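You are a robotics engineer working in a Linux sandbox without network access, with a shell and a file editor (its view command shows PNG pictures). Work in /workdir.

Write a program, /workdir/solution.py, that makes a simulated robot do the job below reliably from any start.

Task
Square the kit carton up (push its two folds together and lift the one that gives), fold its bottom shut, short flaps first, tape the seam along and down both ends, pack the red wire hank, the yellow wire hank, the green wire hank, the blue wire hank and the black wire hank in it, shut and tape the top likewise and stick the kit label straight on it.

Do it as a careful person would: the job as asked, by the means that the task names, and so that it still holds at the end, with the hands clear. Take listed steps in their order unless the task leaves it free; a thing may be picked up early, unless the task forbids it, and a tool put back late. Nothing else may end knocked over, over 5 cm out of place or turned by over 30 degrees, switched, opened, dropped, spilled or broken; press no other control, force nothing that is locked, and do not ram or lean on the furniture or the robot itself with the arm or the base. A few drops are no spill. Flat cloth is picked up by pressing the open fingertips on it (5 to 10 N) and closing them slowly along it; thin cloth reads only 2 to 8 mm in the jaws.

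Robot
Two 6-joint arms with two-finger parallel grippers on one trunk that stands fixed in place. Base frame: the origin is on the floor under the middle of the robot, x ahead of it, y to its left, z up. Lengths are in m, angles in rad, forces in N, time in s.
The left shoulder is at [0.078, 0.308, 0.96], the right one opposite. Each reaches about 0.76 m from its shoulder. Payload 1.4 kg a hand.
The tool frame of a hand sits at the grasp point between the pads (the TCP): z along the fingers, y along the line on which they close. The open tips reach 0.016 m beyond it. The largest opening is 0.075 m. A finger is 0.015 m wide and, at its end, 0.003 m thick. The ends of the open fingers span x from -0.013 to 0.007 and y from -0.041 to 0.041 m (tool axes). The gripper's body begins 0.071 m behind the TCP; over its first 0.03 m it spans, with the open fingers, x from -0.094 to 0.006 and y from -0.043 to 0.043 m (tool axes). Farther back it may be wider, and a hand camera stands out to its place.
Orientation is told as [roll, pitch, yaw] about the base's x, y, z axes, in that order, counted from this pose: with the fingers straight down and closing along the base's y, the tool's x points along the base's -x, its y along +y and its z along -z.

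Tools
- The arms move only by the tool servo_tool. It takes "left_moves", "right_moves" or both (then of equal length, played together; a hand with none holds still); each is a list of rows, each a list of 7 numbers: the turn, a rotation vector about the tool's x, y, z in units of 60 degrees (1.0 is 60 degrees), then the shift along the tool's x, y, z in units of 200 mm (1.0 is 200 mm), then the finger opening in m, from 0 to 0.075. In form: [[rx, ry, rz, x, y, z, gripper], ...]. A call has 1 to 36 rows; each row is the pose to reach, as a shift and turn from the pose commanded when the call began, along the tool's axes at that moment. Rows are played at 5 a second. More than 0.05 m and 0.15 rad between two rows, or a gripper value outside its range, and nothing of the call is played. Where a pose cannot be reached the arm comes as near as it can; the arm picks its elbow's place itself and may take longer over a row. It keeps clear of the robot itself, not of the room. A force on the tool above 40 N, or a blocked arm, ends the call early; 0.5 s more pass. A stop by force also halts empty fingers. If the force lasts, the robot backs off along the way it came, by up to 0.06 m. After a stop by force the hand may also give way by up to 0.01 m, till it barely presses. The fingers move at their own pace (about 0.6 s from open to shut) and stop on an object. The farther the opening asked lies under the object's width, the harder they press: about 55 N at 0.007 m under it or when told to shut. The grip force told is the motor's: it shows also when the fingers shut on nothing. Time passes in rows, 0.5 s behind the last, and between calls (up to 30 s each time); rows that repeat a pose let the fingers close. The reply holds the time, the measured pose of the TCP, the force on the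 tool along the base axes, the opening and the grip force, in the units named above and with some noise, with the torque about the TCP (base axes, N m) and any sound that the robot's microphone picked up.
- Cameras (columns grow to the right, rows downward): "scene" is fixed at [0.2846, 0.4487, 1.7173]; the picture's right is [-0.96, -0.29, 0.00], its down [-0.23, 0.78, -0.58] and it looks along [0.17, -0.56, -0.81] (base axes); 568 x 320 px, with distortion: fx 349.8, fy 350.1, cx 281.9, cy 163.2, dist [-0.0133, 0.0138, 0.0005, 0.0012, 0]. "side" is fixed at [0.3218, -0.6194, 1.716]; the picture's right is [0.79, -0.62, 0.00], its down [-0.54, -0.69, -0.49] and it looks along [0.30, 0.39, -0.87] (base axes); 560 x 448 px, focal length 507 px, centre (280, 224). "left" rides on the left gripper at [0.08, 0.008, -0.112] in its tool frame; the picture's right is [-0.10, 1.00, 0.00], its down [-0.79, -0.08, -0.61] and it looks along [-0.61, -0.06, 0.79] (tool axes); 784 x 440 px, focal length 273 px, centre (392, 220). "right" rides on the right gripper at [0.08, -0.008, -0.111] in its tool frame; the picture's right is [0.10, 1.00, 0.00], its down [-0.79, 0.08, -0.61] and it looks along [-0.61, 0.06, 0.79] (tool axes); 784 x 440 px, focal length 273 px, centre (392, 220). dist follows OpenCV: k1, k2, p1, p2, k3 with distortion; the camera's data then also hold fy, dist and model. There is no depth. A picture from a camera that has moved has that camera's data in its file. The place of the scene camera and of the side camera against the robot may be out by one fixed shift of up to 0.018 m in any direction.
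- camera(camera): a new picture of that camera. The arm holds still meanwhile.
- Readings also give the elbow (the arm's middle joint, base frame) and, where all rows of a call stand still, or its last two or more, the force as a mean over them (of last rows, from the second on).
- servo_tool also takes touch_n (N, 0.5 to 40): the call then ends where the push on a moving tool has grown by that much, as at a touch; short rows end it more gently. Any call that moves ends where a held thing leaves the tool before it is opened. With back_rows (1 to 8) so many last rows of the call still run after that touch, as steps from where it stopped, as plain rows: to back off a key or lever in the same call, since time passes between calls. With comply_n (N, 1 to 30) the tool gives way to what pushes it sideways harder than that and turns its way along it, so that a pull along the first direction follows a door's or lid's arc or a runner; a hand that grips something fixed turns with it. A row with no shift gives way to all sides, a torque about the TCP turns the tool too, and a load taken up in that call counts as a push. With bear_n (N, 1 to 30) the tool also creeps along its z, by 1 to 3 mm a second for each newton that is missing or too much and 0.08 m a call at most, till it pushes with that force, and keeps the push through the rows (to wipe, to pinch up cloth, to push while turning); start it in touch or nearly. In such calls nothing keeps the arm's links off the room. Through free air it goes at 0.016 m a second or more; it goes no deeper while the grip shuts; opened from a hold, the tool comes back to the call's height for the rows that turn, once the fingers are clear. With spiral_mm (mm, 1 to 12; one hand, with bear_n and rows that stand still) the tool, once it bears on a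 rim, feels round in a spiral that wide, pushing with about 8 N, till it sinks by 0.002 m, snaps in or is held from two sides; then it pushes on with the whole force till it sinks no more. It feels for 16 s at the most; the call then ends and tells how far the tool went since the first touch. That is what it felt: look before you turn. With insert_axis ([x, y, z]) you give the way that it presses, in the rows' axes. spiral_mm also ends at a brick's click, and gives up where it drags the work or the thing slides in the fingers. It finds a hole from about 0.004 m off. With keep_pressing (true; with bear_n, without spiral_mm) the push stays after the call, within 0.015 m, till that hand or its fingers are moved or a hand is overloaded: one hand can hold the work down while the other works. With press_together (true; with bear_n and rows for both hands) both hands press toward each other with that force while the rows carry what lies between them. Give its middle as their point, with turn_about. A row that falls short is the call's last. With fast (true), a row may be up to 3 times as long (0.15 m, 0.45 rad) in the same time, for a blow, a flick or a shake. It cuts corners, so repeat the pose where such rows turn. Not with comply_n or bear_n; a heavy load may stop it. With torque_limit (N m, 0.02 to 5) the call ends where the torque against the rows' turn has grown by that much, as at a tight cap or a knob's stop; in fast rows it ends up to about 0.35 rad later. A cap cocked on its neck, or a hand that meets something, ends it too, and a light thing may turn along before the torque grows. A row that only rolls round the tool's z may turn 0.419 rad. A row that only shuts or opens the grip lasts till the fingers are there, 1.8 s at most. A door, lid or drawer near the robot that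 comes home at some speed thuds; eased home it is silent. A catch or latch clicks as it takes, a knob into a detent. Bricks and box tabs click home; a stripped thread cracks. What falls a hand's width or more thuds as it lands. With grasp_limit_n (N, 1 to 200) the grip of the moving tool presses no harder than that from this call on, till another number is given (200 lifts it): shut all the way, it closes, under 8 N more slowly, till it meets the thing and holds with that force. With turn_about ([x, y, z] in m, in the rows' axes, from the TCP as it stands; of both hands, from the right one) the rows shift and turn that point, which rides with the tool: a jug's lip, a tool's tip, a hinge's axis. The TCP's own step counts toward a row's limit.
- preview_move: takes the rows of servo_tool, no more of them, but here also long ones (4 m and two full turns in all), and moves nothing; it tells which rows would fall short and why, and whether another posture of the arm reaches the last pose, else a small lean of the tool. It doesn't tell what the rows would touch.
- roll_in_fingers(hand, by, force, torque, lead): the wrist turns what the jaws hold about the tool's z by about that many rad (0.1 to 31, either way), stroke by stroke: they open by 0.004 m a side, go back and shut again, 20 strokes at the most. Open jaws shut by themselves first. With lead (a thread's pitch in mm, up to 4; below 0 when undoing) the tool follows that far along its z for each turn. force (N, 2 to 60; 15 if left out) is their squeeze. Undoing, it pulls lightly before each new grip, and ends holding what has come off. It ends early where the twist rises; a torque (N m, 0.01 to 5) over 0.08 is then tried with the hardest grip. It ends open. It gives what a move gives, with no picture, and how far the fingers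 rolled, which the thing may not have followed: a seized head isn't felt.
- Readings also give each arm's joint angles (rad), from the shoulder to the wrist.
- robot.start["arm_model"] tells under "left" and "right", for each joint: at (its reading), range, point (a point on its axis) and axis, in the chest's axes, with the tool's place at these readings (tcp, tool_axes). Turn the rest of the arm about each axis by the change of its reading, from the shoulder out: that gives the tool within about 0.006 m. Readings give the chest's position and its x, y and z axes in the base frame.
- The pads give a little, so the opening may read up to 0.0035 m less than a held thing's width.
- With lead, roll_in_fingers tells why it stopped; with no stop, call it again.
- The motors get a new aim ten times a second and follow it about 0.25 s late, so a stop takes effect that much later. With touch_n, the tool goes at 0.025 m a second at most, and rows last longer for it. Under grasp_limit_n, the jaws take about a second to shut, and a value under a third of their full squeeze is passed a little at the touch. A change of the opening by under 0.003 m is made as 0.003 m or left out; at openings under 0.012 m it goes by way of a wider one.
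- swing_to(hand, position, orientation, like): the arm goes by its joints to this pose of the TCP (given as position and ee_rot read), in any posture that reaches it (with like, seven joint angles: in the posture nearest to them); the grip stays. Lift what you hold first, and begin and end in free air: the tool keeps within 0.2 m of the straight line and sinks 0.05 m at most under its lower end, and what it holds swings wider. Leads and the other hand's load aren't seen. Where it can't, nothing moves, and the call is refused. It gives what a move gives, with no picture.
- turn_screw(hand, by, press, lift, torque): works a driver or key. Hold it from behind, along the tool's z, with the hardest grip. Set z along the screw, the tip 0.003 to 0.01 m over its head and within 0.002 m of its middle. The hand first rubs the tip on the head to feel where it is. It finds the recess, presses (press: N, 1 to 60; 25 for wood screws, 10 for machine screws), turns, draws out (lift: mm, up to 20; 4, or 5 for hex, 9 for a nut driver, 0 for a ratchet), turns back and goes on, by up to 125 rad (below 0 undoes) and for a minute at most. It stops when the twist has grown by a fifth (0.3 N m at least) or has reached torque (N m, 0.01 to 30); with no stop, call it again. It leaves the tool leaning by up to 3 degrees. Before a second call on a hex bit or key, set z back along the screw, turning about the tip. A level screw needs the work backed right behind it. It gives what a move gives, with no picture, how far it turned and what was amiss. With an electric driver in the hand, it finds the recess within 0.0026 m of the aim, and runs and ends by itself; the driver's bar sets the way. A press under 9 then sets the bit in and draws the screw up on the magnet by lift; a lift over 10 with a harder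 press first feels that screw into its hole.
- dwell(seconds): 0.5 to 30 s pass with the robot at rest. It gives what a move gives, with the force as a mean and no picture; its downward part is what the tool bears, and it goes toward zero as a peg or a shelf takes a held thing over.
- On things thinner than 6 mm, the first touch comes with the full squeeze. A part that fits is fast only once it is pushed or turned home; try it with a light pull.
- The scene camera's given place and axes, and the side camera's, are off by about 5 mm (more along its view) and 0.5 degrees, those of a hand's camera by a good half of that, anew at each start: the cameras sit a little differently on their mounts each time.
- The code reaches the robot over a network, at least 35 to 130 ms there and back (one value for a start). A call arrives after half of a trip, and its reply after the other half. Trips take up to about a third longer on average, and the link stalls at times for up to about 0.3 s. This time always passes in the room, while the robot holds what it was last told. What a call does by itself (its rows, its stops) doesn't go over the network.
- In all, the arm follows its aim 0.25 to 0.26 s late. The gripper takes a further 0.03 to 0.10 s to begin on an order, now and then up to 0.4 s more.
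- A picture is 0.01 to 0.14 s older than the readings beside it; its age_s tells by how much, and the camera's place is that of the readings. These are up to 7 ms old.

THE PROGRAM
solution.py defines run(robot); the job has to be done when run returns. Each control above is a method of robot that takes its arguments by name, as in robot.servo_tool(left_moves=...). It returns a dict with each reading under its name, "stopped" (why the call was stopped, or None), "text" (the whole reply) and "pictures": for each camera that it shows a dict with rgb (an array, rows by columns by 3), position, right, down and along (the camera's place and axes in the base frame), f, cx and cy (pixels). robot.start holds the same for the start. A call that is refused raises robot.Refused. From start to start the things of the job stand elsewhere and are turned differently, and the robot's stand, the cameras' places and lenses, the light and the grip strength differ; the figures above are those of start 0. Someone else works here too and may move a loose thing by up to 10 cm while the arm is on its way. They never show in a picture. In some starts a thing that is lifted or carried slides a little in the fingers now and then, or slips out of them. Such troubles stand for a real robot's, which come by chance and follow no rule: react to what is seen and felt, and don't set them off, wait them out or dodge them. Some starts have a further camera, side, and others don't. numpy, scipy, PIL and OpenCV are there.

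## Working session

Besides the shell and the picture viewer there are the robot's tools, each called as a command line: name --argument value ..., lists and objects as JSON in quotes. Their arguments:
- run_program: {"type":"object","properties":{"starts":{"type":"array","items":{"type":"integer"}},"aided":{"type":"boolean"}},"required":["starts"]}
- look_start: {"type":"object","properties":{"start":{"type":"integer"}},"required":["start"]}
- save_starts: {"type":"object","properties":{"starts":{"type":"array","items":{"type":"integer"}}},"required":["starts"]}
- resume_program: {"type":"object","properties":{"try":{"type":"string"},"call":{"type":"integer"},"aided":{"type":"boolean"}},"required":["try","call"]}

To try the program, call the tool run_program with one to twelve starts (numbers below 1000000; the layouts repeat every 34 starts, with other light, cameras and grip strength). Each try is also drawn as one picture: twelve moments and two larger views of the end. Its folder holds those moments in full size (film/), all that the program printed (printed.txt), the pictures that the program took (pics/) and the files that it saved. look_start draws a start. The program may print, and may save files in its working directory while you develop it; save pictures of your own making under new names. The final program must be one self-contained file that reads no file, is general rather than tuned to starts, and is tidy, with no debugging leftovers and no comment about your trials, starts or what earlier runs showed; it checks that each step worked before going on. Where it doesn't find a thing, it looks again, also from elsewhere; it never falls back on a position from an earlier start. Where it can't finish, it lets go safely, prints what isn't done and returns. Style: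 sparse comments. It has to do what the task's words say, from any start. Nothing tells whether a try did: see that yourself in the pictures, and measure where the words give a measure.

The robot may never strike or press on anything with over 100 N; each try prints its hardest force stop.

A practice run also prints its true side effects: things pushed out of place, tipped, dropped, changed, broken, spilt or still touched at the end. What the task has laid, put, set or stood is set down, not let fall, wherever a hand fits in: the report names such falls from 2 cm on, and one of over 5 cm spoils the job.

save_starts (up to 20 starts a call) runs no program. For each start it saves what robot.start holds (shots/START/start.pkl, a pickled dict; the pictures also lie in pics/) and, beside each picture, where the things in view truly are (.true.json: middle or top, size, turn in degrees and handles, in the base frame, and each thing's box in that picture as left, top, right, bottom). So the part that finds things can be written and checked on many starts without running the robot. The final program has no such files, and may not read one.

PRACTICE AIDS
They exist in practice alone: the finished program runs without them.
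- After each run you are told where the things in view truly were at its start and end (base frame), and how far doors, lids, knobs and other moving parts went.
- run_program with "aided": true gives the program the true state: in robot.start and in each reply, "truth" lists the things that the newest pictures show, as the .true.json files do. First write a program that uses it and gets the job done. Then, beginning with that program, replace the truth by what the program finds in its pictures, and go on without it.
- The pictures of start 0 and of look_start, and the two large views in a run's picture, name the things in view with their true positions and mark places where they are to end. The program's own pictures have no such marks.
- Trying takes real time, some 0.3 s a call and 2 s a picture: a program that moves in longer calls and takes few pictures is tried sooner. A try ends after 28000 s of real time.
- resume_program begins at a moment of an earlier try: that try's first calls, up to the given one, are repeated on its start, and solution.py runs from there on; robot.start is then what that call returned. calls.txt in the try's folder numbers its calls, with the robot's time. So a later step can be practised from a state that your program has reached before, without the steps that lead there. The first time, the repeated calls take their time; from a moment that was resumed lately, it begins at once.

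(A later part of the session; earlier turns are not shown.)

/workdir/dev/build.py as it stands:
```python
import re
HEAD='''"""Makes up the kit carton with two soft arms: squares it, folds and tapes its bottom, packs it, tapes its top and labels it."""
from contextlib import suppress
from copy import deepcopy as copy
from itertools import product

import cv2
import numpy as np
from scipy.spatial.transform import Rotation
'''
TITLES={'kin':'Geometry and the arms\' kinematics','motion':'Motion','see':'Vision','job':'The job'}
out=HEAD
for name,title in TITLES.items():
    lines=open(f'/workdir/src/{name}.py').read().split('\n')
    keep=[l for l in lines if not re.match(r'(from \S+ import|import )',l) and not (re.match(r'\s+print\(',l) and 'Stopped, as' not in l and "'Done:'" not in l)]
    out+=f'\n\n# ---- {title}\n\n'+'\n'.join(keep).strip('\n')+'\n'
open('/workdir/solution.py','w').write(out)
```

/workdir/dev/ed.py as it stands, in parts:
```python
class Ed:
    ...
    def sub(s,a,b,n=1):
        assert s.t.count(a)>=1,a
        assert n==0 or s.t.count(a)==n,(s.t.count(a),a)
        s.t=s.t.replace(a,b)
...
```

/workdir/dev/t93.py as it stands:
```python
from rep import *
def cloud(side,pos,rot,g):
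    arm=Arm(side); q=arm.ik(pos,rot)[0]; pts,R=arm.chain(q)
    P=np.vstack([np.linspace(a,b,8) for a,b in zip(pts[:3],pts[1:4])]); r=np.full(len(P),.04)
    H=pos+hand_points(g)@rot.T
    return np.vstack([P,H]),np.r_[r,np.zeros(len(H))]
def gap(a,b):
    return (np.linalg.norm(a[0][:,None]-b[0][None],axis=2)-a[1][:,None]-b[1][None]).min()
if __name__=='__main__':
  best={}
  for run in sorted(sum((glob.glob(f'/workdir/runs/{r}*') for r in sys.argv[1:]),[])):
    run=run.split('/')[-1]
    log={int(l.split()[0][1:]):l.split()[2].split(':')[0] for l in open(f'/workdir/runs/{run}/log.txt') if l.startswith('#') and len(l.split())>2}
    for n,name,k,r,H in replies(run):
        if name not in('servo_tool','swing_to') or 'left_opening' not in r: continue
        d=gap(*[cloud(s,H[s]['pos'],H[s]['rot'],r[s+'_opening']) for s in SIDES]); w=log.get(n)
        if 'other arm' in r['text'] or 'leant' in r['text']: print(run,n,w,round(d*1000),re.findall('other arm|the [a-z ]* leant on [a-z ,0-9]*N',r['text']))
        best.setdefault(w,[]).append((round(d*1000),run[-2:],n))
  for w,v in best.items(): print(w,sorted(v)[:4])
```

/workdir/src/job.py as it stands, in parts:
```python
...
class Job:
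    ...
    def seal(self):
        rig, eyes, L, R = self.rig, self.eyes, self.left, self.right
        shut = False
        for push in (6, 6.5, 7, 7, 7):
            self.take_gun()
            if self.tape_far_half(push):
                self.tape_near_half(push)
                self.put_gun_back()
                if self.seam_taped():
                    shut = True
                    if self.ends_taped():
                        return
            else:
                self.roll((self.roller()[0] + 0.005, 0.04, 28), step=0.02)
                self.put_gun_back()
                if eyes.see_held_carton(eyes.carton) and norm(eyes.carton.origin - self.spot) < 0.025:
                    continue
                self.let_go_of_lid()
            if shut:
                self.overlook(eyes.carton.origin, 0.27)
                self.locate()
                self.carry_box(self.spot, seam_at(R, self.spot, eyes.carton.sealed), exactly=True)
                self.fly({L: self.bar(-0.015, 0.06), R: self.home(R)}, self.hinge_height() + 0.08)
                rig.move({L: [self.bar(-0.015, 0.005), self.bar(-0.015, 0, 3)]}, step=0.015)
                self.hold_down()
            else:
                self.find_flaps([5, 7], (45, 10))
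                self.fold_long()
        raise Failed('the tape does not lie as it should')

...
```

```bash
cd /workdir/dev; cat > e117.py <<'EOF'
from ed import Ed
with Ed('job.py') as e:
    e.sub("for push in (6, 6.5, 7, 7, 7):","for push in (6, 6.5, 7, 7, 7, 7, 7):")
EOF
python e117.py && python build.py && cp ../solution.py final_115.py && rm -rf ../src_115 && cp -r ../src ../src_115; diff final_114.py ../solution.py; timeout 100 python dry.py 0 | tail -12; ls -d ../runs/*_start{230,140,141,143,144,145,147,148,152,153,154,159} 2>/dev/null
```

```text
940a941,950
>     def see_held_carton(self, guess):
>         """Likewise while the left hand bears on the lid, whose camera is then so near that the others may outvote it."""
>         views, self.carton = self.look(), guess
>         others = [view for name, view in self.views.items() if name != 'left']
>         found = copy(guess).search(views).refine(views)
>         if not (self.borne_out(found, views, 0.35) or self.borne_out(found, others, 0.11)):
>             return False
>         self.carton = found
>         return True
> 
1646c1656
<                 if eyes.see_carton(shut, most=0.35) and eyes.carton.state[4:].min() > rad(78):
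---
>                 if eyes.see_held_carton(shut) and eyes.carton.state[4:].min() > rad(78):
1853c1863
<         for push in (6, 6.5, 7, 7, 7):
---
>         for push in (6, 6.5, 7, 7, 7, 7, 7):
1865c1875
<                 if eyes.see_carton(eyes.carton, most=0.35) and norm(eyes.carton.origin - self.spot) < 0.025:
---
>                 if eyes.see_held_carton(eyes.carton) and norm(eyes.carton.origin - self.spot) < 0.025:
/workdir/src/see.py:290: RuntimeWarning: Mean of empty slice.
  return float((sums / sizes).mean())
numpy/_core/_methods.py:144: RuntimeWarning: invalid value encountered in scalar divide
  ret = ret.dtype.type(ret / rcount)
Traceback (most recent call last):
  File "/workdir/dev/dry.py", line 41, in <module>
    J,log,err=dry(s); bad={}
              ~~~^^^
  File "/workdir/dev/dry.py", line 36, in dry
    try: getattr(J,st)()
         ~~~~~~~~~~~~~^^
  File "/workdir/src/job.py", line 651, in fold_long
    if eyes.see_held_carton(shut) and eyes.carton.state[4:].min() > rad(78):
       ~~~~~~~~~~~~~~~~~~~~^^^^^^
  File "/workdir/src/see.py", line 579, in see_held_carton
    found = copy(guess).search(views).refine(views)
  File "/workdir/src/see.py", line 321, in refine
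    x, errors = fit(misses, (self.state - guess) / spread, 0.15 * reach + 0.2)
                ~~~^^^^^^^^^^^^^^^^^^^^^^^^^^^^^^^^^^^^^^^^^^^^^^^^^^^^^^^^^^^
  File "/workdir/src/see.py", line 31, in fit
    r, step = misses(x), 0 * x
              ~~~~~~^^^
  File "/workdir/src/see.py", line 320, in misses
    return np.concatenate([edge_misses(corners, *e) for e in edges]) / 2
           ~~~~~~~~~~~~~~^^^^^^^^^^^^^^^^^^^^^^^^^^^^^^^^^^^^^^^^^^^
ValueError: need at least one array to concatenate
```

```bash
cd /workdir/dev; grep -n "see_carton" dry.py; cat dry.py | sed -n 1,50p
```

```text
28:    def see_carton(g,*a,**k): E.carton=copy(g); return True
30:    E.see_carton=see_carton; E.see_hank=lambda *a:True; E.see_fixture=lambda *a:True; E.butt=lambda:np.zeros(2); E.look=lambda *a:[]
"""Ideal robot and eyes: reach of all steps in each layout."""
from world import *
import io,contextlib
from t93 import cloud,gap
ALL=['plan','clear_hanks','square_up','stand_up','fold_short','fold_long','seal','tip_over','set_upright','pack','fold_short','fold_long','seal','stick_label','finish']
def dry(s,steps=ALL):
    J=world(s); rig,E=J.rig,J.eyes; log=[]
    for h in rig.hands: h.p,h.R=J.home(h)[:2]; h.pos,h.rot=h.p,h.R
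    def play(plans,**k):
        for h in plans:
            h.q=h.goal; h.pos,h.rot=h.p,h.R; g0=h.g; h.g=plans[h][-1][1]; w=where()
            if g0!=h.g: h.opening=h.g or (.05 if any(n in w for n in('hank','put_in')) else .0217 if 'gun' in w else 0)
            if h.side=='left' and 'squeeze' in w:
                c,u=E.carton.origin,E.carton.axes[:,0]; h.pos=h.pos-u*max(0,(tip_of(h)-c)@u+.172)
        d=gap(*[cloud(h.side,h.p,h.R,h.g) for h in rig.hands]); w=where(1); J.gaps[w]=min(J.gaps.get(w,1),d)
        return True
    J.gaps={}; old=rig.move
    def move(paths,**k):
        w=where(1)
        for h,path in paths.items():
            p,R=h.p,h.R
            for b in path if k.get('step')!=.045 else path[-1:]:
                p,R=p if b[0] is None else b[0],R if b[1] is None else b[1]; Re=h.arm.eased(p,R)
                g=h.g if b[2] is None else b[2]; fx=E.label.blocks()[:1]+E.fixtures()[-1:]+([] if 'gun' in w or h.weight else E.gun.blocks())
                log.append((w,h.side,h.arm.ik(p,Re)[1],np.degrees(norm(log_rot(R.T@Re))),p,room(p,Re,g,TRUNK),1 if 'label' in w else room(p,Re,g,fx)))
        return old(paths,**k)
    rig.play,rig.move,rig.settle,rig.call=play,move,lambda *a,**k:None,lambda *a,**k:{}
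    def see_carton(g,*a,**k): E.carton=copy(g); return True
    J.ends_taped=lambda:True; J.seam_taped=lambda:J.fly({J.right:(lambda c,s,w:(c-.17*s-.04*w+.1*Z,facing(s,10),OPEN))(*J.lid()),J.left:J.gaze(J.left,J.lid()[0]+.06*J.lid()[2])}) or True; oldr=J.roll; J.roll=lambda *a,**k:(oldr(*a,**k),'rip')[1]
    E.see_carton=see_carton; E.see_hank=lambda *a:True; E.see_fixture=lambda *a:True; E.butt=lambda:np.zeros(2); E.look=lambda *a:[]
    E.borne_out=lambda *a:True; E.views={s_:types.SimpleNamespace(wire_end=lambda *a:[]) for s_ in SIDES}; Label.search=Label.refine=lambda s,*a,**k:s
    def draw(hand,p,*a,old=J.drag): old(hand,p,*a); c=min(E.hanks,key=lambda c:norm(E.hanks[c]-p)); E.hanks[c]=E.hanks[c]-.08*hand.arm.outward(E.hanks[c])
    J.shows_in_box=lambda c:True; J.held_by_tips=lambda *a:False; J.drag=draw; err=''
    with contextlib.redirect_stdout(io.StringIO()):
        for st in steps:
            try: getattr(J,st)()
            except Failed as e: err=f'{st} {e} '+traceback.format_exc().split('job.py", line ')[-1].split('\n')[0]; break
    return J,log,err
if __name__=='__main__':
    for s in map(int,sys.argv[1:]) if sys.argv[1:] else range(34):
        J,log,err=dry(s); bad={}
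        near_={}
        for w,h,m,e,p,b,f in log:
            if b<.012: near_['B'+w+h[0]]=min(near_.get('B'+w+h[0],99),round(b*1000))
            if f<.005: near_['F'+w+h[0]]=min(near_.get('F'+w+h[0],99),round(f*1000))
            if m<0 or e>16: k=w+h[0]; bad[k]=min(bad.get(k,(1,0)),(round(m*100),-round(e)))
        print(s,err,' '.join(f'{k}{v[0]}/{-v[1]}' for k,v in bad.items()),*[f'{k}={v}' for k,v in near_.items()],*[f'G{k}={v*1000:.0f}' for k,v in J.gaps.items() if v<.07 and not k.startswith(('fold','hold'))],J.spot[:2].round(2))
```

```bash
cd /workdir/dev; sed -i 's/E.see_carton=see_carton;/E.see_carton=E.see_held_carton=see_carton;/' dry.py; timeout 100 python dry.py 0 | tail -5; python -m py_compile ../solution.py && echo compiled; rm -rf ../__pycache__
```

```text
0  fold_pair:567r1/0 Btape_near_half:817r=9 Btape_near_half:819r=8 [ 0.49 -0.2 ]
compiled
```

run_program --starts '[230,140,141,143,144,145,147,148,152,153,154,159]' --aided false

```text
start 230: the program ran to its end; ended at 798 s after 532 calls; force stops 0; side effects: none; picture: runs/115_start230/film.png
truly, at the start (base frame, m): kit carton middle [0.434, -0.233, 0.742], turned -80.0 degrees; wire hank middle [0.322, -0.048, 0.753], turned 76.0 degrees; kit carton inside top [0.395, -0.24, 0.813], turned -80.0 degrees; wire hank middle [0.399, 0.068, 0.753], turned 16.0 degrees; wire hank middle [0.277, 0.229, 0.753], turned 109.0 degrees; wire hank middle [0.429, -0.043, 0.753], turned 3.0 degrees; wire hank middle [0.287, 0.115, 0.753], turned 66.0 degrees; kit label middle [0.518, 0.059, 0.815], turned -100.0 degrees; kit carton left bottom flap middle [0.352, -0.217, 0.748], turned to 0.0 degrees (shut 90.0, open 0.0); kit carton front bottom flap middle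 [0.354, -0.247, 0.742], turned to 0.0 degrees (shut 90.0, open 0.0); kit carton left wall middle [0.428, -0.203, 0.748], turned to 2.0 degrees (shut 90.0, open 0.0); kit carton left top flap middle [0.504, -0.189, 0.748], turned to 0.0 degrees (shut 90.0, open 0.0); kit carton front top flap middle [0.513, -0.218, 0.742], turned to 0.0 degrees (shut 90.0, open 0.0); kit carton back bottom flap middle [0.379, -0.385, 0.751], turned to 0.0 degrees (shut 90.0, open 0.0); kit carton back wall middle [0.459, -0.37, 0.751], turned to 178.0 degrees (shut 90.0, open 0.0); kit carton back top flap middle [0.539, -0.355, 0.751], turned to 0.0 degrees (shut 90.0, open 0.0)
truly, at the end (base frame, m): kit carton middle [0.396, -0.071, 0.787], turned 11.0 degrees; kit label middle [0.417, -0.179, 0.835], turned -79.0 degrees; kit carton left top flap middle [0.344, -0.156, 0.828], turned to 91.3 degrees (shut 90.0, open 0.0); kit carton back top flap middle [0.414, -0.178, 0.833], turned to 90.4 degrees (shut 90.0, open 0.0); kit carton left wall middle [0.309, -0.162, 0.787], turned to 91.2 degrees (shut 90.0, open 0.0); kit carton back wall middle [0.421, -0.213, 0.787], turned to 88.8 degrees (shut 90.0, open 0.0); kit carton front top flap middle [0.403, -0.106, 0.833], turned to 90.3 degrees (shut 90.0, open 0.0); kit carton right top flap middle [0.474, -0.128, 0.828], turned to 92.7 degrees (shut 90.0, open 0.0); kit carton right wall middle [0.509, -0.122, 0.787], turned to 91.2 degrees (shut 90.0, open 0.0); tote middle [0.418, 0.597, 0.782], turned -90.0 degrees; carton leaflet middle [0.683, -0.28, 0.873], turned -86.0 degrees; label feeder middle [0.556, 0.052, 0.777], turned -100.0 degrees
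truly, parts that move: kit carton left bottom flap turns from 90 (shut) to 0 (open) degrees: 0 at the start, 0 to 158.2 on the way, 89.7 at the end; kit carton front bottom flap turns from 90 (shut) to 0 (open) degrees: 0 at the start, -0.1 to 90.5 on the way, 90 at the end; kit carton left wall turns from 90 (shut) to 0 (open) degrees: 2 at the start, 2 to 100.7 on the way, 91.2 at the end; kit carton left top flap turns from 90 (shut) to 0 (open) degrees: 0 at the start, 0 to 154.1 on the way, 91.3 at the end; kit carton front top flap turns from 90 (shut) to 0 (open) degrees: 0 at the start, -1.5 to 90.5 on the way, 90.3 at the end; kit carton back bottom flap turns from 90 (shut) to 0 (open) degrees: 0 at the start, -23.6 to 90.6 on the way, 90 at the end; kit carton back wall turns from 90 (shut) to 0 (open) degrees: 178 at the start, 45 to 178 on the way, 88.8 at the end; kit carton back top flap turns from 90 (shut) to 0 (open) degrees: 0 at the start, -2.5 to 90.6 on the way, 90.4 at the end
Done: find the things
Done: square the carton up
Done: fold its bottom shut
Done: tape its bottom
Done: pack the hanks
Done: fold its top shut
Done: tape its top
Done: stick the label on
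Done: leave the tape gun in its place

start 140: the program ran to its end; ended at 943 s after 640 calls; force stops 0; side effects: none; picture: runs/115_start140/film.png
truly, at the start (base frame, m): kit carton middle [0.462, -0.29, 0.742], turned -45.0 degrees; wire hank middle [0.407, -0.079, 0.753], turned 27.0 degrees; kit carton inside top [0.434, -0.318, 0.813], turned -45.0 degrees; wire hank middle [0.444, 0.227, 0.753], turned -97.0 degrees; wire hank middle [0.391, 0.09, 0.753], turned -174.0 degrees; wire hank middle [0.501, -0.073, 0.753], turned 118.0 degrees; wire hank middle [0.58, 0.136, 0.753], turned -47.0 degrees; kit label middle [0.623, -0.007, 0.815], turned -92.0 degrees; kit carton left bottom flap middle [0.386, -0.324, 0.748], turned to 0.0 degrees (shut 90.0, open 0.0); kit carton left wall middle [0.441, -0.269, 0.748], turned to 2.0 degrees (shut 90.0, open 0.0); kit carton front bottom flap middle [0.405, -0.348, 0.742], turned to 0.0 degrees (shut 90.0, open 0.0); kit carton left top flap middle [0.496, -0.214, 0.748], turned to 0.0 degrees (shut 90.0, open 0.0); kit carton front top flap middle [0.52, -0.233, 0.742], turned to 0.0 degrees (shut 90.0, open 0.0); kit carton back bottom flap middle [0.504, -0.447, 0.751], turned to 0.0 degrees (shut 90.0, open 0.0); kit carton back wall middle [0.561, -0.389, 0.751], turned to 178.0 degrees (shut 90.0, open 0.0); tote middle [0.518, 0.597, 0.782], turned -90.0 degrees
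truly, at the end (base frame, m): kit carton middle [0.45, -0.074, 0.787], turned 6.0 degrees; kit label middle [0.453, -0.182, 0.835], turned -84.0 degrees; kit carton left top flap middle [0.39, -0.154, 0.828], turned to 91.2 degrees (shut 90.0, open 0.0); kit carton back top flap middle [0.456, -0.182, 0.833], turned to 90.2 degrees (shut 90.0, open 0.0); kit carton left wall middle [0.354, -0.157, 0.787], turned to 92.3 degrees (shut 90.0, open 0.0); kit carton back wall middle [0.46, -0.217, 0.787], turned to 87.7 degrees (shut 90.0, open 0.0); kit carton front top flap middle [0.454, -0.109, 0.833], turned to 90.1 degrees (shut 90.0, open 0.0); kit carton right top flap middle [0.521, -0.137, 0.827], turned to 93.4 degrees (shut 90.0, open 0.0); kit carton right wall middle [0.557, -0.134, 0.787], turned to 92.3 degrees (shut 90.0, open 0.0); tote middle [0.518, 0.597, 0.782], turned -90.0 degrees
truly, parts that move: kit carton left bottom flap turns from 90 (shut) to 0 (open) degrees: 0 at the start, 0 to 158.9 on the way, 89.7 at the end; kit carton left wall turns from 90 (shut) to 0 (open) degrees: 2 at the start, 2 to 98.2 on the way, 92.3 at the end; kit carton front bottom flap turns from 90 (shut) to 0 (open) degrees: 0 at the start, 0 to 90.6 on the way, 90 at the end; kit carton left top flap turns from 90 (shut) to 0 (open) degrees: 0 at the start, 0 to 154.3 on the way, 91.2 at the end; kit carton front top flap turns from 90 (shut) to 0 (open) degrees: 0 at the start, -0.4 to 90.5 on the way, 90.1 at the end; kit carton back bottom flap turns from 90 (shut) to 0 (open) degrees: 0 at the start, -21.5 to 90.6 on the way, 90 at the end; kit carton back wall turns from 90 (shut) to 0 (open) degrees: 178 at the start, 45 to 178 on the way, 87.7 at the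 end; kit carton back top flap turns from 90 (shut) to 0 (open) degrees: 0 at the start, -2 to 90.4 on the way, 90.2 at the end
Done: find the things
Done: square the carton up
Done: fold its bottom shut
Done: tape its bottom
Done: pack the hanks
Done: fold its top shut
Done: tape its top
Done: stick the label on
Stopped, as the tape gun cannot be gripped. Not done: leave the tape gun in its place

start 141: the program ran to its end; ended at 833 s after 549 calls; force stops 0; side effects: none; picture: runs/115_start141/film.png
truly, at the start (base frame, m): kit carton middle [0.473, -0.216, 0.742], turned 4.0 degrees; wire hank middle [0.325, -0.068, 0.753], turned 101.0 degrees; kit carton inside top [0.476, -0.256, 0.813], turned 4.0 degrees; wire hank middle [0.473, 0.167, 0.753], turned -79.0 degrees; wire hank middle [0.382, 0.076, 0.753], turned -159.0 degrees; wire hank middle [0.496, -0.003, 0.753], turned -133.0 degrees; wire hank middle [0.333, 0.187, 0.753], turned 129.0 degrees; kit label middle [0.587, 0.063, 0.815], turned -98.0 degrees; kit carton left wall middle [0.443, -0.218, 0.748], turned to 2.0 degrees (shut 90.0, open 0.0); kit carton left top flap middle [0.438, -0.141, 0.748], turned to 0.0 degrees (shut 90.0, open 0.0); kit carton left bottom flap middle [0.448, -0.296, 0.748], turned to 0.0 degrees (shut 90.0, open 0.0); kit carton front top flap middle [0.468, -0.135, 0.742], turned to 0.0 degrees (shut 90.0, open 0.0); kit carton front bottom flap middle [0.478, -0.298, 0.742], turned to 0.0 degrees (shut 90.0, open 0.0); tote middle [0.468, 0.647, 0.782], turned -90.0 degrees; kit carton back wall middle [0.613, -0.208, 0.751], turned to 178.0 degrees (shut 90.0, open 0.0); kit carton back top flap middle [0.608, -0.126, 0.751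], turned to 0.0 degrees (shut 90.0, open 0.0)
truly, at the end (base frame, m): kit carton middle [0.445, -0.079, 0.787], turned 7.0 degrees; kit label middle [0.456, -0.179, 0.835], turned -82.0 degrees; kit carton left top flap middle [0.388, -0.159, 0.828], turned to 91.5 degrees (shut 90.0, open 0.0); kit carton back top flap middle [0.457, -0.186, 0.833], turned to 90.4 degrees (shut 90.0, open 0.0); kit carton left wall middle [0.352, -0.163, 0.787], turned to 90.5 degrees (shut 90.0, open 0.0); kit carton back wall middle [0.462, -0.221, 0.787], turned to 89.5 degrees (shut 90.0, open 0.0); kit carton front top flap middle [0.45, -0.114, 0.833], turned to 90.4 degrees (shut 90.0, open 0.0); kit carton right top flap middle [0.519, -0.142, 0.827], turned to 94.0 degrees (shut 90.0, open 0.0); red tape gun middle [0.461, -0.517, 0.769], turned 26.0 degrees; kit carton right wall middle [0.554, -0.138, 0.787], turned to 90.5 degrees (shut 90.0, open 0.0)
truly, parts that move: kit carton left wall turns from 90 (shut) to 0 (open) degrees: 2 at the start, 2 to 101.1 on the way, 90.5 at the end; kit carton left top flap turns from 90 (shut) to 0 (open) degrees: 0 at the start, 0 to 153.1 on the way, 91.5 at the end; kit carton left bottom flap turns from 90 (shut) to 0 (open) degrees: 0 at the start, 0 to 154.6 on the way, 89.7 at the end; kit carton front top flap turns from 90 (shut) to 0 (open) degrees: 0 at the start, -1.5 to 90.6 on the way, 90.4 at the end; kit carton front bottom flap turns from 90 (shut) to 0 (open) degrees: 0 at the start, -3 to 90.5 on the way, 90 at the end; kit carton back wall turns from 90 (shut) to 0 (open) degrees: 178 at the start, 45 to 178 on the way, 89.5 at the end; kit carton back top flap turns from 90 (shut) to 0 (open) degrees: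 0 at the start, -2.8 to 90.7 on the way, 90.4 at the end; kit carton right top flap turns from 90 (shut) to 0 (open) degrees: -0 at the start, -13.2 to 158.7 on the way, 94 at the end
Done: find the things
Done: square the carton up
Done: fold its bottom shut
Done: tape its bottom
Done: pack the hanks
Done: fold its top shut
Done: tape its top
Done: stick the label on
Done: leave the tape gun in its place

start 143: the program ran to its end; ended at 927 s after 578 calls; force stops 0; side effects: none; picture: runs/115_start143/film.png
truly, at the start (base frame, m): kit carton middle [0.431, -0.15, 0.742], turned -88.0 degrees; wire hank middle [0.631, 0.073, 0.753], turned -67.0 degrees; kit carton inside top [0.391, -0.151, 0.813], turned -88.0 degrees; wire hank middle [0.364, 0.142, 0.753], turned 64.0 degrees; wire hank middle [0.417, 0.228, 0.753], turned 92.0 degrees; wire hank middle [0.385, 0.046, 0.753], turned 164.0 degrees; wire hank middle [0.515, 0.112, 0.753], turned -99.0 degrees; kit label middle [0.539, 0.246, 0.815], turned -77.0 degrees; kit carton left bottom flap middle [0.353, -0.123, 0.748], turned to 0.0 degrees (shut 90.0, open 0.0); kit carton front bottom flap middle [0.35, -0.153, 0.742], turned to 0.0 degrees (shut 90.0, open 0.0); kit carton left wall middle [0.43, -0.12, 0.748], turned to 2.0 degrees (shut 90.0, open 0.0); kit carton back bottom flap middle [0.355, -0.293, 0.751], turned to 0.0 degrees (shut 90.0, open 0.0); kit carton left top flap middle [0.507, -0.117, 0.748], turned to 0.0 degrees (shut 90.0, open 0.0); kit carton front top flap middle [0.512, -0.147, 0.742], turned to 0.0 degrees (shut 90.0, open 0.0); kit carton back wall middle [0.436, -0.29, 0.751], turned to 178.0 degrees (shut 90.0, open 0.0); label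 feeder middle [0.576, 0.254, 0.777], turned -77.0 degrees
truly, at the end (base frame, m): kit carton middle [0.441, -0.084, 0.787], turned 13.0 degrees; kit label middle [0.463, -0.192, 0.835], turned -77.0 degrees; kit carton left top flap middle [0.39, -0.171, 0.829], turned to 90.7 degrees (shut 90.0, open 0.0); kit carton left wall middle [0.355, -0.177, 0.787], turned to 92.5 degrees (shut 90.0, open 0.0); kit carton back top flap middle [0.459, -0.191, 0.833], turned to 90.2 degrees (shut 90.0, open 0.0); kit carton back wall middle [0.467, -0.225, 0.787], turned to 87.5 degrees (shut 90.0, open 0.0); kit carton front top flap middle [0.449, -0.119, 0.833], turned to 90.2 degrees (shut 90.0, open 0.0); kit carton right top flap middle [0.518, -0.139, 0.827], turned to 93.0 degrees (shut 90.0, open 0.0); label feeder middle [0.577, 0.254, 0.777], turned -77.0 degrees; kit carton right wall middle [0.553, -0.133, 0.787], turned to 92.5 degrees (shut 90.0, open 0.0); red tape gun middle [0.572, -0.512, 0.769], turned 4.0 degrees
truly, parts that move: kit carton left bottom flap turns from 90 (shut) to 0 (open) degrees: 0 at the start, 0 to 157 on the way, 89.9 at the end; kit carton front bottom flap turns from 90 (shut) to 0 (open) degrees: 0 at the start, -0.1 to 90.4 on the way, 90 at the end; kit carton left wall turns from 90 (shut) to 0 (open) degrees: 2 at the start, 2 to 98.4 on the way, 92.5 at the end; kit carton back bottom flap turns from 90 (shut) to 0 (open) degrees: 0 at the start, -19.6 to 90.6 on the way, 90 at the end; kit carton left top flap turns from 90 (shut) to 0 (open) degrees: 0 at the start, 0 to 153.4 on the way, 90.7 at the end; kit carton front top flap turns from 90 (shut) to 0 (open) degrees: 0 at the start, -0.1 to 90.4 on the way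, 90.2 at the end; kit carton back wall turns from 90 (shut) to 0 (open) degrees: 178 at the start, 45 to 178 on the way, 87.5 at the end; kit carton back top flap turns from 90 (shut) to 0 (open) degrees: 0 at the start, -2.1 to 90.4 on the way, 90.2 at the end
Done: find the things
Done: square the carton up
Done: fold its bottom shut
Done: tape its bottom
Done: pack the hanks
Done: fold its top shut
Done: tape its top
Done: stick the label on
Done: leave the tape gun in its place

start 144: the program ran to its end; ended at 575 s after 388 calls; force stops 0; side effects: none; picture: runs/115_start144/film.png
truly, at the start (base frame, m): kit carton middle [0.395, -0.232, 0.742], turned -93.0 degrees; wire hank middle [0.335, -0.067, 0.753], turned 79.0 degrees; kit carton inside top [0.355, -0.23, 0.813], turned -93.0 degrees; wire hank middle [0.478, -0.025, 0.753], turned -72.0 degrees; wire hank middle [0.342, 0.157, 0.753], turned 16.0 degrees; wire hank middle [0.506, 0.178, 0.753], turned -42.0 degrees; wire hank middle [0.327, 0.05, 0.753], turned 0.0 degrees; kit label middle [0.583, 0.037, 0.815], turned -115.0 degrees; kit carton left bottom flap middle [0.319, -0.198, 0.748], turned to 0.0 degrees (shut 90.0, open 0.0); kit carton front bottom flap middle [0.314, -0.228, 0.742], turned to 0.0 degrees (shut 90.0, open 0.0); kit carton left wall middle [0.397, -0.202, 0.748], turned to 2.0 degrees (shut 90.0, open 0.0); kit carton back bottom flap middle [0.305, -0.367, 0.751], turned to 0.0 degrees (shut 90.0, open 0.0); kit carton back wall middle [0.386, -0.372, 0.751], turned to 178.0 degrees (shut 90.0, open 0.0); kit carton left top flap middle [0.474, -0.207, 0.748], turned to 0.0 degrees (shut 90.0, open 0.0); kit carton front top flap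 middle [0.476, -0.237, 0.742], turned to 0.0 degrees (shut 90.0, open 0.0); kit carton right bottom flap middle [0.307, -0.398, 0.744], turned to -0.0 degrees (shut 90.0, open 0.0)
truly, at the end (base frame, m): kit carton middle [0.473, -0.067, 0.787], turned -50.0 degrees; wire hank middle [0.377, -0.112, 0.76], turned -27.0 degrees; kit label middle [0.583, 0.037, 0.815], turned -115.0 degrees; kit carton back top flap middle [0.364, -0.159, 0.869], turned to 0.3 degrees (shut 90.0, open 0.0); kit carton right top flap middle [0.486, -0.192, 0.865], turned to -3.2 degrees (shut 90.0, open 0.0); kit carton back wall middle [0.363, -0.159, 0.787], turned to 89.9 degrees (shut 90.0, open 0.0); kit carton right wall middle [0.484, -0.191, 0.787], turned to 90.1 degrees (shut 90.0, open 0.0); kit carton left top flap middle [0.352, -0.036, 0.865], turned to 0.3 degrees (shut 90.0, open 0.0); kit carton front top flap middle [0.473, -0.067, 0.869], turned to 0.2 degrees (shut 90.0, open 0.0); kit carton right bottom flap middle [0.461, -0.163, 0.746], turned to 90.0 degrees (shut 90.0, open 0.0); kit carton left wall middle [0.352, -0.035, 0.787], turned to 90.1 degrees (shut 90.0, open 0.0); tote middle [0.468, 0.597, 0.782], turned -90.0 degrees; red tape gun middle [0.533, -0.561, 0.769], turned 5.0 degrees
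truly, parts that move: kit carton left bottom flap turns from 90 (shut) to 0 (open) degrees: 0 at the start, 0 to 158.1 on the way, 90 at the end; kit carton front bottom flap turns from 90 (shut) to 0 (open) degrees: 0 at the start, 0 to 90.5 on the way, 90.3 at the end; kit carton left wall turns from 90 (shut) to 0 (open) degrees: 2 at the start, 2 to 99 on the way, 90.1 at the end; kit carton back bottom flap turns from 90 (shut) to 0 (open) degrees: 0 at the start, -22.8 to 90.6 on the way, 90.3 at the end; kit carton back wall turns from 90 (shut) to 0 (open) degrees: 178 at the start, 45 to 178 on the way, 89.9 at the end; kit carton left top flap turns from 90 (shut) to 0 (open) degrees: 0 at the start, 0 to 0.3 on the way, 0.3 at the end; kit carton front top flap turns from 90 (shut) to 0 (open) degrees: 0 at the start, 0 to 1.6 on the way, 0.2 at the end; kit carton right bottom flap turns from 90 (shut) to 0 (open) degrees: -0 at the start, -0 to 156.9 on the way, 90 at the end
Done: find the things
Done: square the carton up
Done: fold its bottom shut
Done: tape its bottom
Stopped, as the black hank is not to be seen. Not done: pack the hanks, fold its top shut, tape its top, stick the label on, leave the tape gun in its place

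start 145: the program ran to its end; ended at 800 s after 522 calls; force stops 0; side effects: none; picture: runs/115_start145/film.png
truly, at the start (base frame, m): kit carton middle [0.485, -0.114, 0.742], turned -86.0 degrees; wire hank middle [0.388, 0.039, 0.753], turned 70.0 degrees; kit carton inside top [0.446, -0.117, 0.813], turned -86.0 degrees; wire hank middle [0.381, 0.135, 0.753], turned -161.0 degrees; wire hank middle [0.443, 0.31, 0.753], turned -176.0 degrees; wire hank middle [0.486, 0.184, 0.753], turned -25.0 degrees; wire hank middle [0.549, 0.293, 0.753], turned 98.0 degrees; kit label middle [0.596, 0.096, 0.815], turned -114.0 degrees; kit carton left bottom flap middle [0.406, -0.089, 0.748], turned to 0.0 degrees (shut 90.0, open 0.0); kit carton front bottom flap middle [0.404, -0.119, 0.742], turned to 0.0 degrees (shut 90.0, open 0.0); kit carton left wall middle [0.483, -0.084, 0.748], turned to 2.0 degrees (shut 90.0, open 0.0); kit carton back bottom flap middle [0.413, -0.259, 0.751], turned to 0.0 degrees (shut 90.0, open 0.0); kit carton left top flap middle [0.561, -0.079, 0.748], turned to 0.0 degrees (shut 90.0, open 0.0); kit carton back wall middle [0.494, -0.254, 0.751], turned to 178.0 degrees (shut 90.0, open 0.0); kit carton front top flap middle [0.567, -0.109, 0.742], turned to 0.0 degrees (shut 90.0, open 0.0); label feeder middle [0.631, 0.081, 0.777], turned -114.0 degrees
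truly, at the end (base frame, m): kit carton middle [0.457, -0.058, 0.787], turned 9.0 degrees; kit label middle [0.477, -0.157, 0.835], turned -81.0 degrees; kit carton left top flap middle [0.403, -0.139, 0.829], turned to 90.8 degrees (shut 90.0, open 0.0); kit carton left wall middle [0.368, -0.145, 0.787], turned to 90.1 degrees (shut 90.0, open 0.0); kit carton back top flap middle [0.474, -0.165, 0.833], turned to 90.4 degrees (shut 90.0, open 0.0); kit carton back wall middle [0.479, -0.2, 0.787], turned to 89.9 degrees (shut 90.0, open 0.0); kit carton front top flap middle [0.463, -0.093, 0.833], turned to 90.4 degrees (shut 90.0, open 0.0); kit carton right top flap middle [0.534, -0.118, 0.827], turned to 93.3 degrees (shut 90.0, open 0.0); red tape gun middle [0.498, -0.444, 0.769], turned 13.0 degrees; kit carton right wall middle [0.569, -0.113, 0.787], turned to 90.1 degrees (shut 90.0, open 0.0)
truly, parts that move: kit carton left bottom flap turns from 90 (shut) to 0 (open) degrees: 0 at the start, 0 to 157.8 on the way, 89.9 at the end; kit carton front bottom flap turns from 90 (shut) to 0 (open) degrees: 0 at the start, -3.4 to 90.6 on the way, 90 at the end; kit carton left wall turns from 90 (shut) to 0 (open) degrees: 2 at the start, 2 to 100.2 on the way, 90.1 at the end; kit carton back bottom flap turns from 90 (shut) to 0 (open) degrees: 0 at the start, -23.3 to 90.6 on the way, 90 at the end; kit carton left top flap turns from 90 (shut) to 0 (open) degrees: 0 at the start, 0 to 152.5 on the way, 90.8 at the end; kit carton back wall turns from 90 (shut) to 0 (open) degrees: 178 at the start, 45 to 178 on the way, 89.9 at the end; kit carton front top flap turns from 90 (shut) to 0 (open) degrees: 0 at the start, -1.6 to 90.8 on the way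, 90.4 at the end; kit carton back top flap turns from 90 (shut) to 0 (open) degrees: 0 at the start, -1.2 to 90.8 on the way, 90.4 at the end
Done: find the things
Done: square the carton up
Done: fold its bottom shut
Done: tape its bottom
Done: pack the hanks
Done: fold its top shut
Done: tape its top
Done: stick the label on
Done: leave the tape gun in its place

start 147: the program ran to its end; ended at 796 s after 513 calls; force stops 0; side effects: none; picture: runs/115_start147/film.png
truly, at the start (base frame, m): kit carton middle [0.339, -0.17, 0.742], turned -100.0 degrees; wire hank middle [0.238, 0.292, 0.753], turned -2.0 degrees; kit carton inside top [0.3, -0.163, 0.813], turned -100.0 degrees; wire hank middle [0.356, 0.126, 0.753], turned -64.0 degrees; wire hank middle [0.347, 0.23, 0.753], turned -142.0 degrees; wire hank middle [0.342, -0.015, 0.753], turned 88.0 degrees; wire hank middle [0.518, 0.207, 0.753], turned 62.0 degrees; kit label middle [0.538, 0.046, 0.815], turned -98.0 degrees; kit carton left wall middle [0.345, -0.14, 0.748], turned to 2.0 degrees (shut 90.0, open 0.0); kit carton left bottom flap middle [0.268, -0.127, 0.748], turned to 0.0 degrees (shut 90.0, open 0.0); kit carton front bottom flap middle [0.259, -0.156, 0.742], turned to 0.0 degrees (shut 90.0, open 0.0); kit carton left top flap middle [0.421, -0.154, 0.748], turned to 0.0 degrees (shut 90.0, open 0.0); kit carton front top flap middle [0.419, -0.184, 0.742], turned to 0.0 degrees (shut 90.0, open 0.0); kit carton back wall middle [0.315, -0.308, 0.751], turned to 178.0 degrees (shut 90.0, open 0.0); kit carton back bottom flap middle [0.235, -0.294, 0.751], turned to 0.0 degrees (shut 90.0, open 0.0); kit carton back top flap middle [0.395, -0.322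, 0.751], turned to 0.0 degrees (shut 90.0, open 0.0)
truly, at the end (base frame, m): kit carton middle [0.435, -0.056, 0.787], turned 5.0 degrees; kit label middle [0.439, -0.163, 0.835], turned -85.0 degrees; kit carton left top flap middle [0.375, -0.135, 0.828], turned to 92.5 degrees (shut 90.0, open 0.0); kit carton back top flap middle [0.442, -0.164, 0.833], turned to 90.3 degrees (shut 90.0, open 0.0); kit carton left wall middle [0.339, -0.138, 0.787], turned to 91.2 degrees (shut 90.0, open 0.0); kit carton back wall middle [0.446, -0.2, 0.787], turned to 88.8 degrees (shut 90.0, open 0.0); kit carton front top flap middle [0.439, -0.092, 0.833], turned to 90.2 degrees (shut 90.0, open 0.0); kit carton right top flap middle [0.506, -0.121, 0.827], turned to 93.7 degrees (shut 90.0, open 0.0); red tape gun middle [0.407, -0.573, 0.769], turned 9.0 degrees; label feeder middle [0.575, 0.04, 0.777], turned -98.0 degrees
truly, parts that move: kit carton left wall turns from 90 (shut) to 0 (open) degrees: 2 at the start, 2 to 100.6 on the way, 91.2 at the end; kit carton left bottom flap turns from 90 (shut) to 0 (open) degrees: 0 at the start, 0 to 157.4 on the way, 89.7 at the end; kit carton front bottom flap turns from 90 (shut) to 0 (open) degrees: 0 at the start, -1.7 to 90.4 on the way, 90 at the end; kit carton left top flap turns from 90 (shut) to 0 (open) degrees: 0 at the start, 0 to 156.2 on the way, 92.5 at the end; kit carton front top flap turns from 90 (shut) to 0 (open) degrees: 0 at the start, -1.5 to 90.5 on the way, 90.2 at the end; kit carton back wall turns from 90 (shut) to 0 (open) degrees: 178 at the start, 45 to 178 on the way, 88.8 at the end; kit carton back bottom flap turns from 90 (shut) to 0 (open) degrees: 0 at the start, -21.8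 to 90.5 on the way, 90 at the end; kit carton back top flap turns from 90 (shut) to 0 (open) degrees: 0 at the start, -2.4 to 90.5 on the way, 90.3 at the end
Done: find the things
Done: square the carton up
Done: fold its bottom shut
Done: tape its bottom
Done: pack the hanks
Done: fold its top shut
Done: tape its top
Done: stick the label on
Done: leave the tape gun in its place

start 148: the program ran to its end; ended at 785 s after 505 calls; force stops 0; side effects: none; picture: runs/115_start148/film.png
truly, at the start (base frame, m): kit carton middle [0.433, -0.204, 0.742], turned -101.0 degrees; wire hank middle [0.367, 0.141, 0.753], turned -102.0 degrees; kit carton inside top [0.394, -0.196, 0.813], turned -101.0 degrees; wire hank middle [0.243, 0.016, 0.753], turned 161.0 degrees; wire hank middle [0.245, 0.323, 0.753], turned -8.0 degrees; wire hank middle [0.393, -0.02, 0.753], turned -71.0 degrees; wire hank middle [0.26, 0.162, 0.753], turned -22.0 degrees; kit label middle [0.52, 0.205, 0.815], turned -124.0 degrees; kit carton left bottom flap middle [0.362, -0.16, 0.748], turned to 0.0 degrees (shut 90.0, open 0.0); kit carton front bottom flap middle [0.353, -0.189, 0.742], turned to 0.0 degrees (shut 90.0, open 0.0); label feeder middle [0.552, 0.183, 0.777], turned -124.0 degrees; kit carton left wall middle [0.438, -0.174, 0.748], turned to 2.0 degrees (shut 90.0, open 0.0); kit carton back bottom flap middle [0.327, -0.326, 0.751], turned to 0.0 degrees (shut 90.0, open 0.0); kit carton left top flap middle [0.514, -0.188, 0.748], turned to 0.0 degrees (shut 90.0, open 0.0); kit carton right bottom flap middle [0.325, -0.356, 0.744], turned to -0.0 degrees (shut 90.0, open 0.0); kit carton back wall middle [0.407, -0.341, 0.751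], turned to 178.0 degrees (shut 90.0, open 0.0)
truly, at the end (base frame, m): kit carton middle [0.399, -0.008, 0.787], turned 16.0 degrees; kit label middle [0.409, -0.051, 0.835], turned -73.0 degrees; kit carton left top flap middle [0.353, -0.098, 0.829], turned to 90.3 degrees (shut 90.0, open 0.0); kit carton back top flap middle [0.424, -0.113, 0.833], turned to 90.1 degrees (shut 90.0, open 0.0); kit carton left wall middle [0.319, -0.106, 0.787], turned to 92.5 degrees (shut 90.0, open 0.0); kit carton back wall middle [0.434, -0.147, 0.787], turned to 87.4 degrees (shut 90.0, open 0.0); kit carton front top flap middle [0.409, -0.042, 0.833], turned to 90.4 degrees (shut 90.0, open 0.0); kit carton right top flap middle [0.48, -0.057, 0.827], turned to 92.9 degrees (shut 90.0, open 0.0); label feeder middle [0.552, 0.183, 0.777], turned -124.0 degrees; red tape gun middle [0.444, -0.543, 0.769], turned 24.0 degrees; kit carton right wall middle [0.514, -0.049, 0.787], turned to 92.6 degrees (shut 90.0, open 0.0)
truly, parts that move: kit carton left bottom flap turns from 90 (shut) to 0 (open) degrees: 0 at the start, 0 to 158.8 on the way, 89.7 at the end; kit carton front bottom flap turns from 90 (shut) to 0 (open) degrees: 0 at the start, -2 to 90.5 on the way, 90 at the end; kit carton left wall turns from 90 (shut) to 0 (open) degrees: 2 at the start, 2 to 101.1 on the way, 92.5 at the end; kit carton back bottom flap turns from 90 (shut) to 0 (open) degrees: 0 at the start, -22.9 to 90.6 on the way, 90 at the end; kit carton left top flap turns from 90 (shut) to 0 (open) degrees: 0 at the start, 0 to 152.6 on the way, 90.3 at the end; kit carton right bottom flap turns from 90 (shut) to 0 (open) degrees: -0 at the start, -0 to 157 on the way, 89.9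 at the end; kit carton back wall turns from 90 (shut) to 0 (open) degrees: 178 at the start, 45 to 178 on the way, 87.4 at the end; kit carton front top flap turns from 90 (shut) to 0 (open) degrees: 0 at the start, -1.3 to 90.4 on the way, 90.4 at the end
Done: find the things
Done: square the carton up
Done: fold its bottom shut
Done: tape its bottom
Done: pack the hanks
Done: fold its top shut
Done: tape its top
Done: stick the label on
Done: leave the tape gun in its place

start 152: the program ran to its end; ended at 777 s after 527 calls; force stops 0; side effects: none; picture: runs/115_start152/film.png
truly, at the start (base frame, m): kit carton middle [0.45, -0.208, 0.742], turned -86.0 degrees; wire hank middle [0.459, -0.038, 0.753], turned 29.0 degrees; kit carton inside top [0.41, -0.211, 0.813], turned -86.0 degrees; wire hank middle [0.472, 0.168, 0.753], turned 12.0 degrees; wire hank middle [0.626, 0.208, 0.753], turned -161.0 degrees; wire hank middle [0.499, 0.262, 0.753], turned 85.0 degrees; wire hank middle [0.489, 0.068, 0.753], turned 28.0 degrees; kit label middle [0.603, 0.034, 0.815], turned -86.0 degrees; kit carton left bottom flap middle [0.37, -0.183, 0.748], turned to 0.0 degrees (shut 90.0, open 0.0); kit carton front bottom flap middle [0.369, -0.214, 0.742], turned to 0.0 degrees (shut 90.0, open 0.0); kit carton left wall middle [0.448, -0.178, 0.748], turned to 2.0 degrees (shut 90.0, open 0.0); kit carton left top flap middle [0.525, -0.173, 0.748], turned to 0.0 degrees (shut 90.0, open 0.0); kit carton back bottom flap middle [0.378, -0.353, 0.751], turned to 0.0 degrees (shut 90.0, open 0.0); kit carton front top flap middle [0.531, -0.202, 0.742], turned to 0.0 degrees (shut 90.0, open 0.0); kit carton back wall middle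 [0.459, -0.348, 0.751], turned to 178.0 degrees (shut 90.0, open 0.0); kit carton back top flap middle [0.541, -0.342, 0.751], turned to 0.0 degrees (shut 90.0, open 0.0)
truly, at the end (base frame, m): kit carton middle [0.451, -0.074, 0.787], turned -6.0 degrees; kit label middle [0.44, -0.183, 0.835], turned -96.0 degrees; kit carton left top flap middle [0.379, -0.139, 0.829], turned to 89.9 degrees (shut 90.0, open 0.0); kit carton back top flap middle [0.443, -0.182, 0.833], turned to 90.2 degrees (shut 90.0, open 0.0); kit carton back wall middle [0.439, -0.218, 0.787], turned to 91.3 degrees (shut 90.0, open 0.0); kit carton left wall middle [0.344, -0.136, 0.787], turned to 88.7 degrees (shut 90.0, open 0.0); kit carton front top flap middle [0.447, -0.11, 0.833], turned to 89.8 degrees (shut 90.0, open 0.0); kit carton right top flap middle [0.511, -0.153, 0.827], turned to 93.1 degrees (shut 90.0, open 0.0); kit carton right wall middle [0.546, -0.156, 0.787], turned to 88.7 degrees (shut 90.0, open 0.0)
truly, parts that move: kit carton left bottom flap turns from 90 (shut) to 0 (open) degrees: 0 at the start, 0 to 155 on the way, 89.7 at the end; kit carton front bottom flap turns from 90 (shut) to 0 (open) degrees: 0 at the start, -0.2 to 90.4 on the way, 90 at the end; kit carton left wall turns from 90 (shut) to 0 (open) degrees: 2 at the start, 2 to 97.9 on the way, 88.7 at the end; kit carton left top flap turns from 90 (shut) to 0 (open) degrees: 0 at the start, 0 to 151.1 on the way, 89.9 at the end; kit carton back bottom flap turns from 90 (shut) to 0 (open) degrees: 0 at the start, -22.1 to 90.5 on the way, 90 at the end; kit carton front top flap turns from 90 (shut) to 0 (open) degrees: 0 at the start, 0 to 90.5 on the way, 89.8 at the end;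 kit carton back wall turns from 90 (shut) to 0 (open) degrees: 178 at the start, 45 to 178 on the way, 91.3 at the end; kit carton back top flap turns from 90 (shut) to 0 (open) degrees: 0 at the start, -1.6 to 90.5 on the way, 90.2 at the end
Done: find the things
Done: square the carton up
Done: fold its bottom shut
Done: tape its bottom
Done: pack the hanks
Done: fold its top shut
Done: tape its top
Done: stick the label on
Done: leave the tape gun in its place

start 153: the program ran to its end; ended at 837 s after 557 calls; force stops 0; side effects: none; picture: runs/115_start153/film.png
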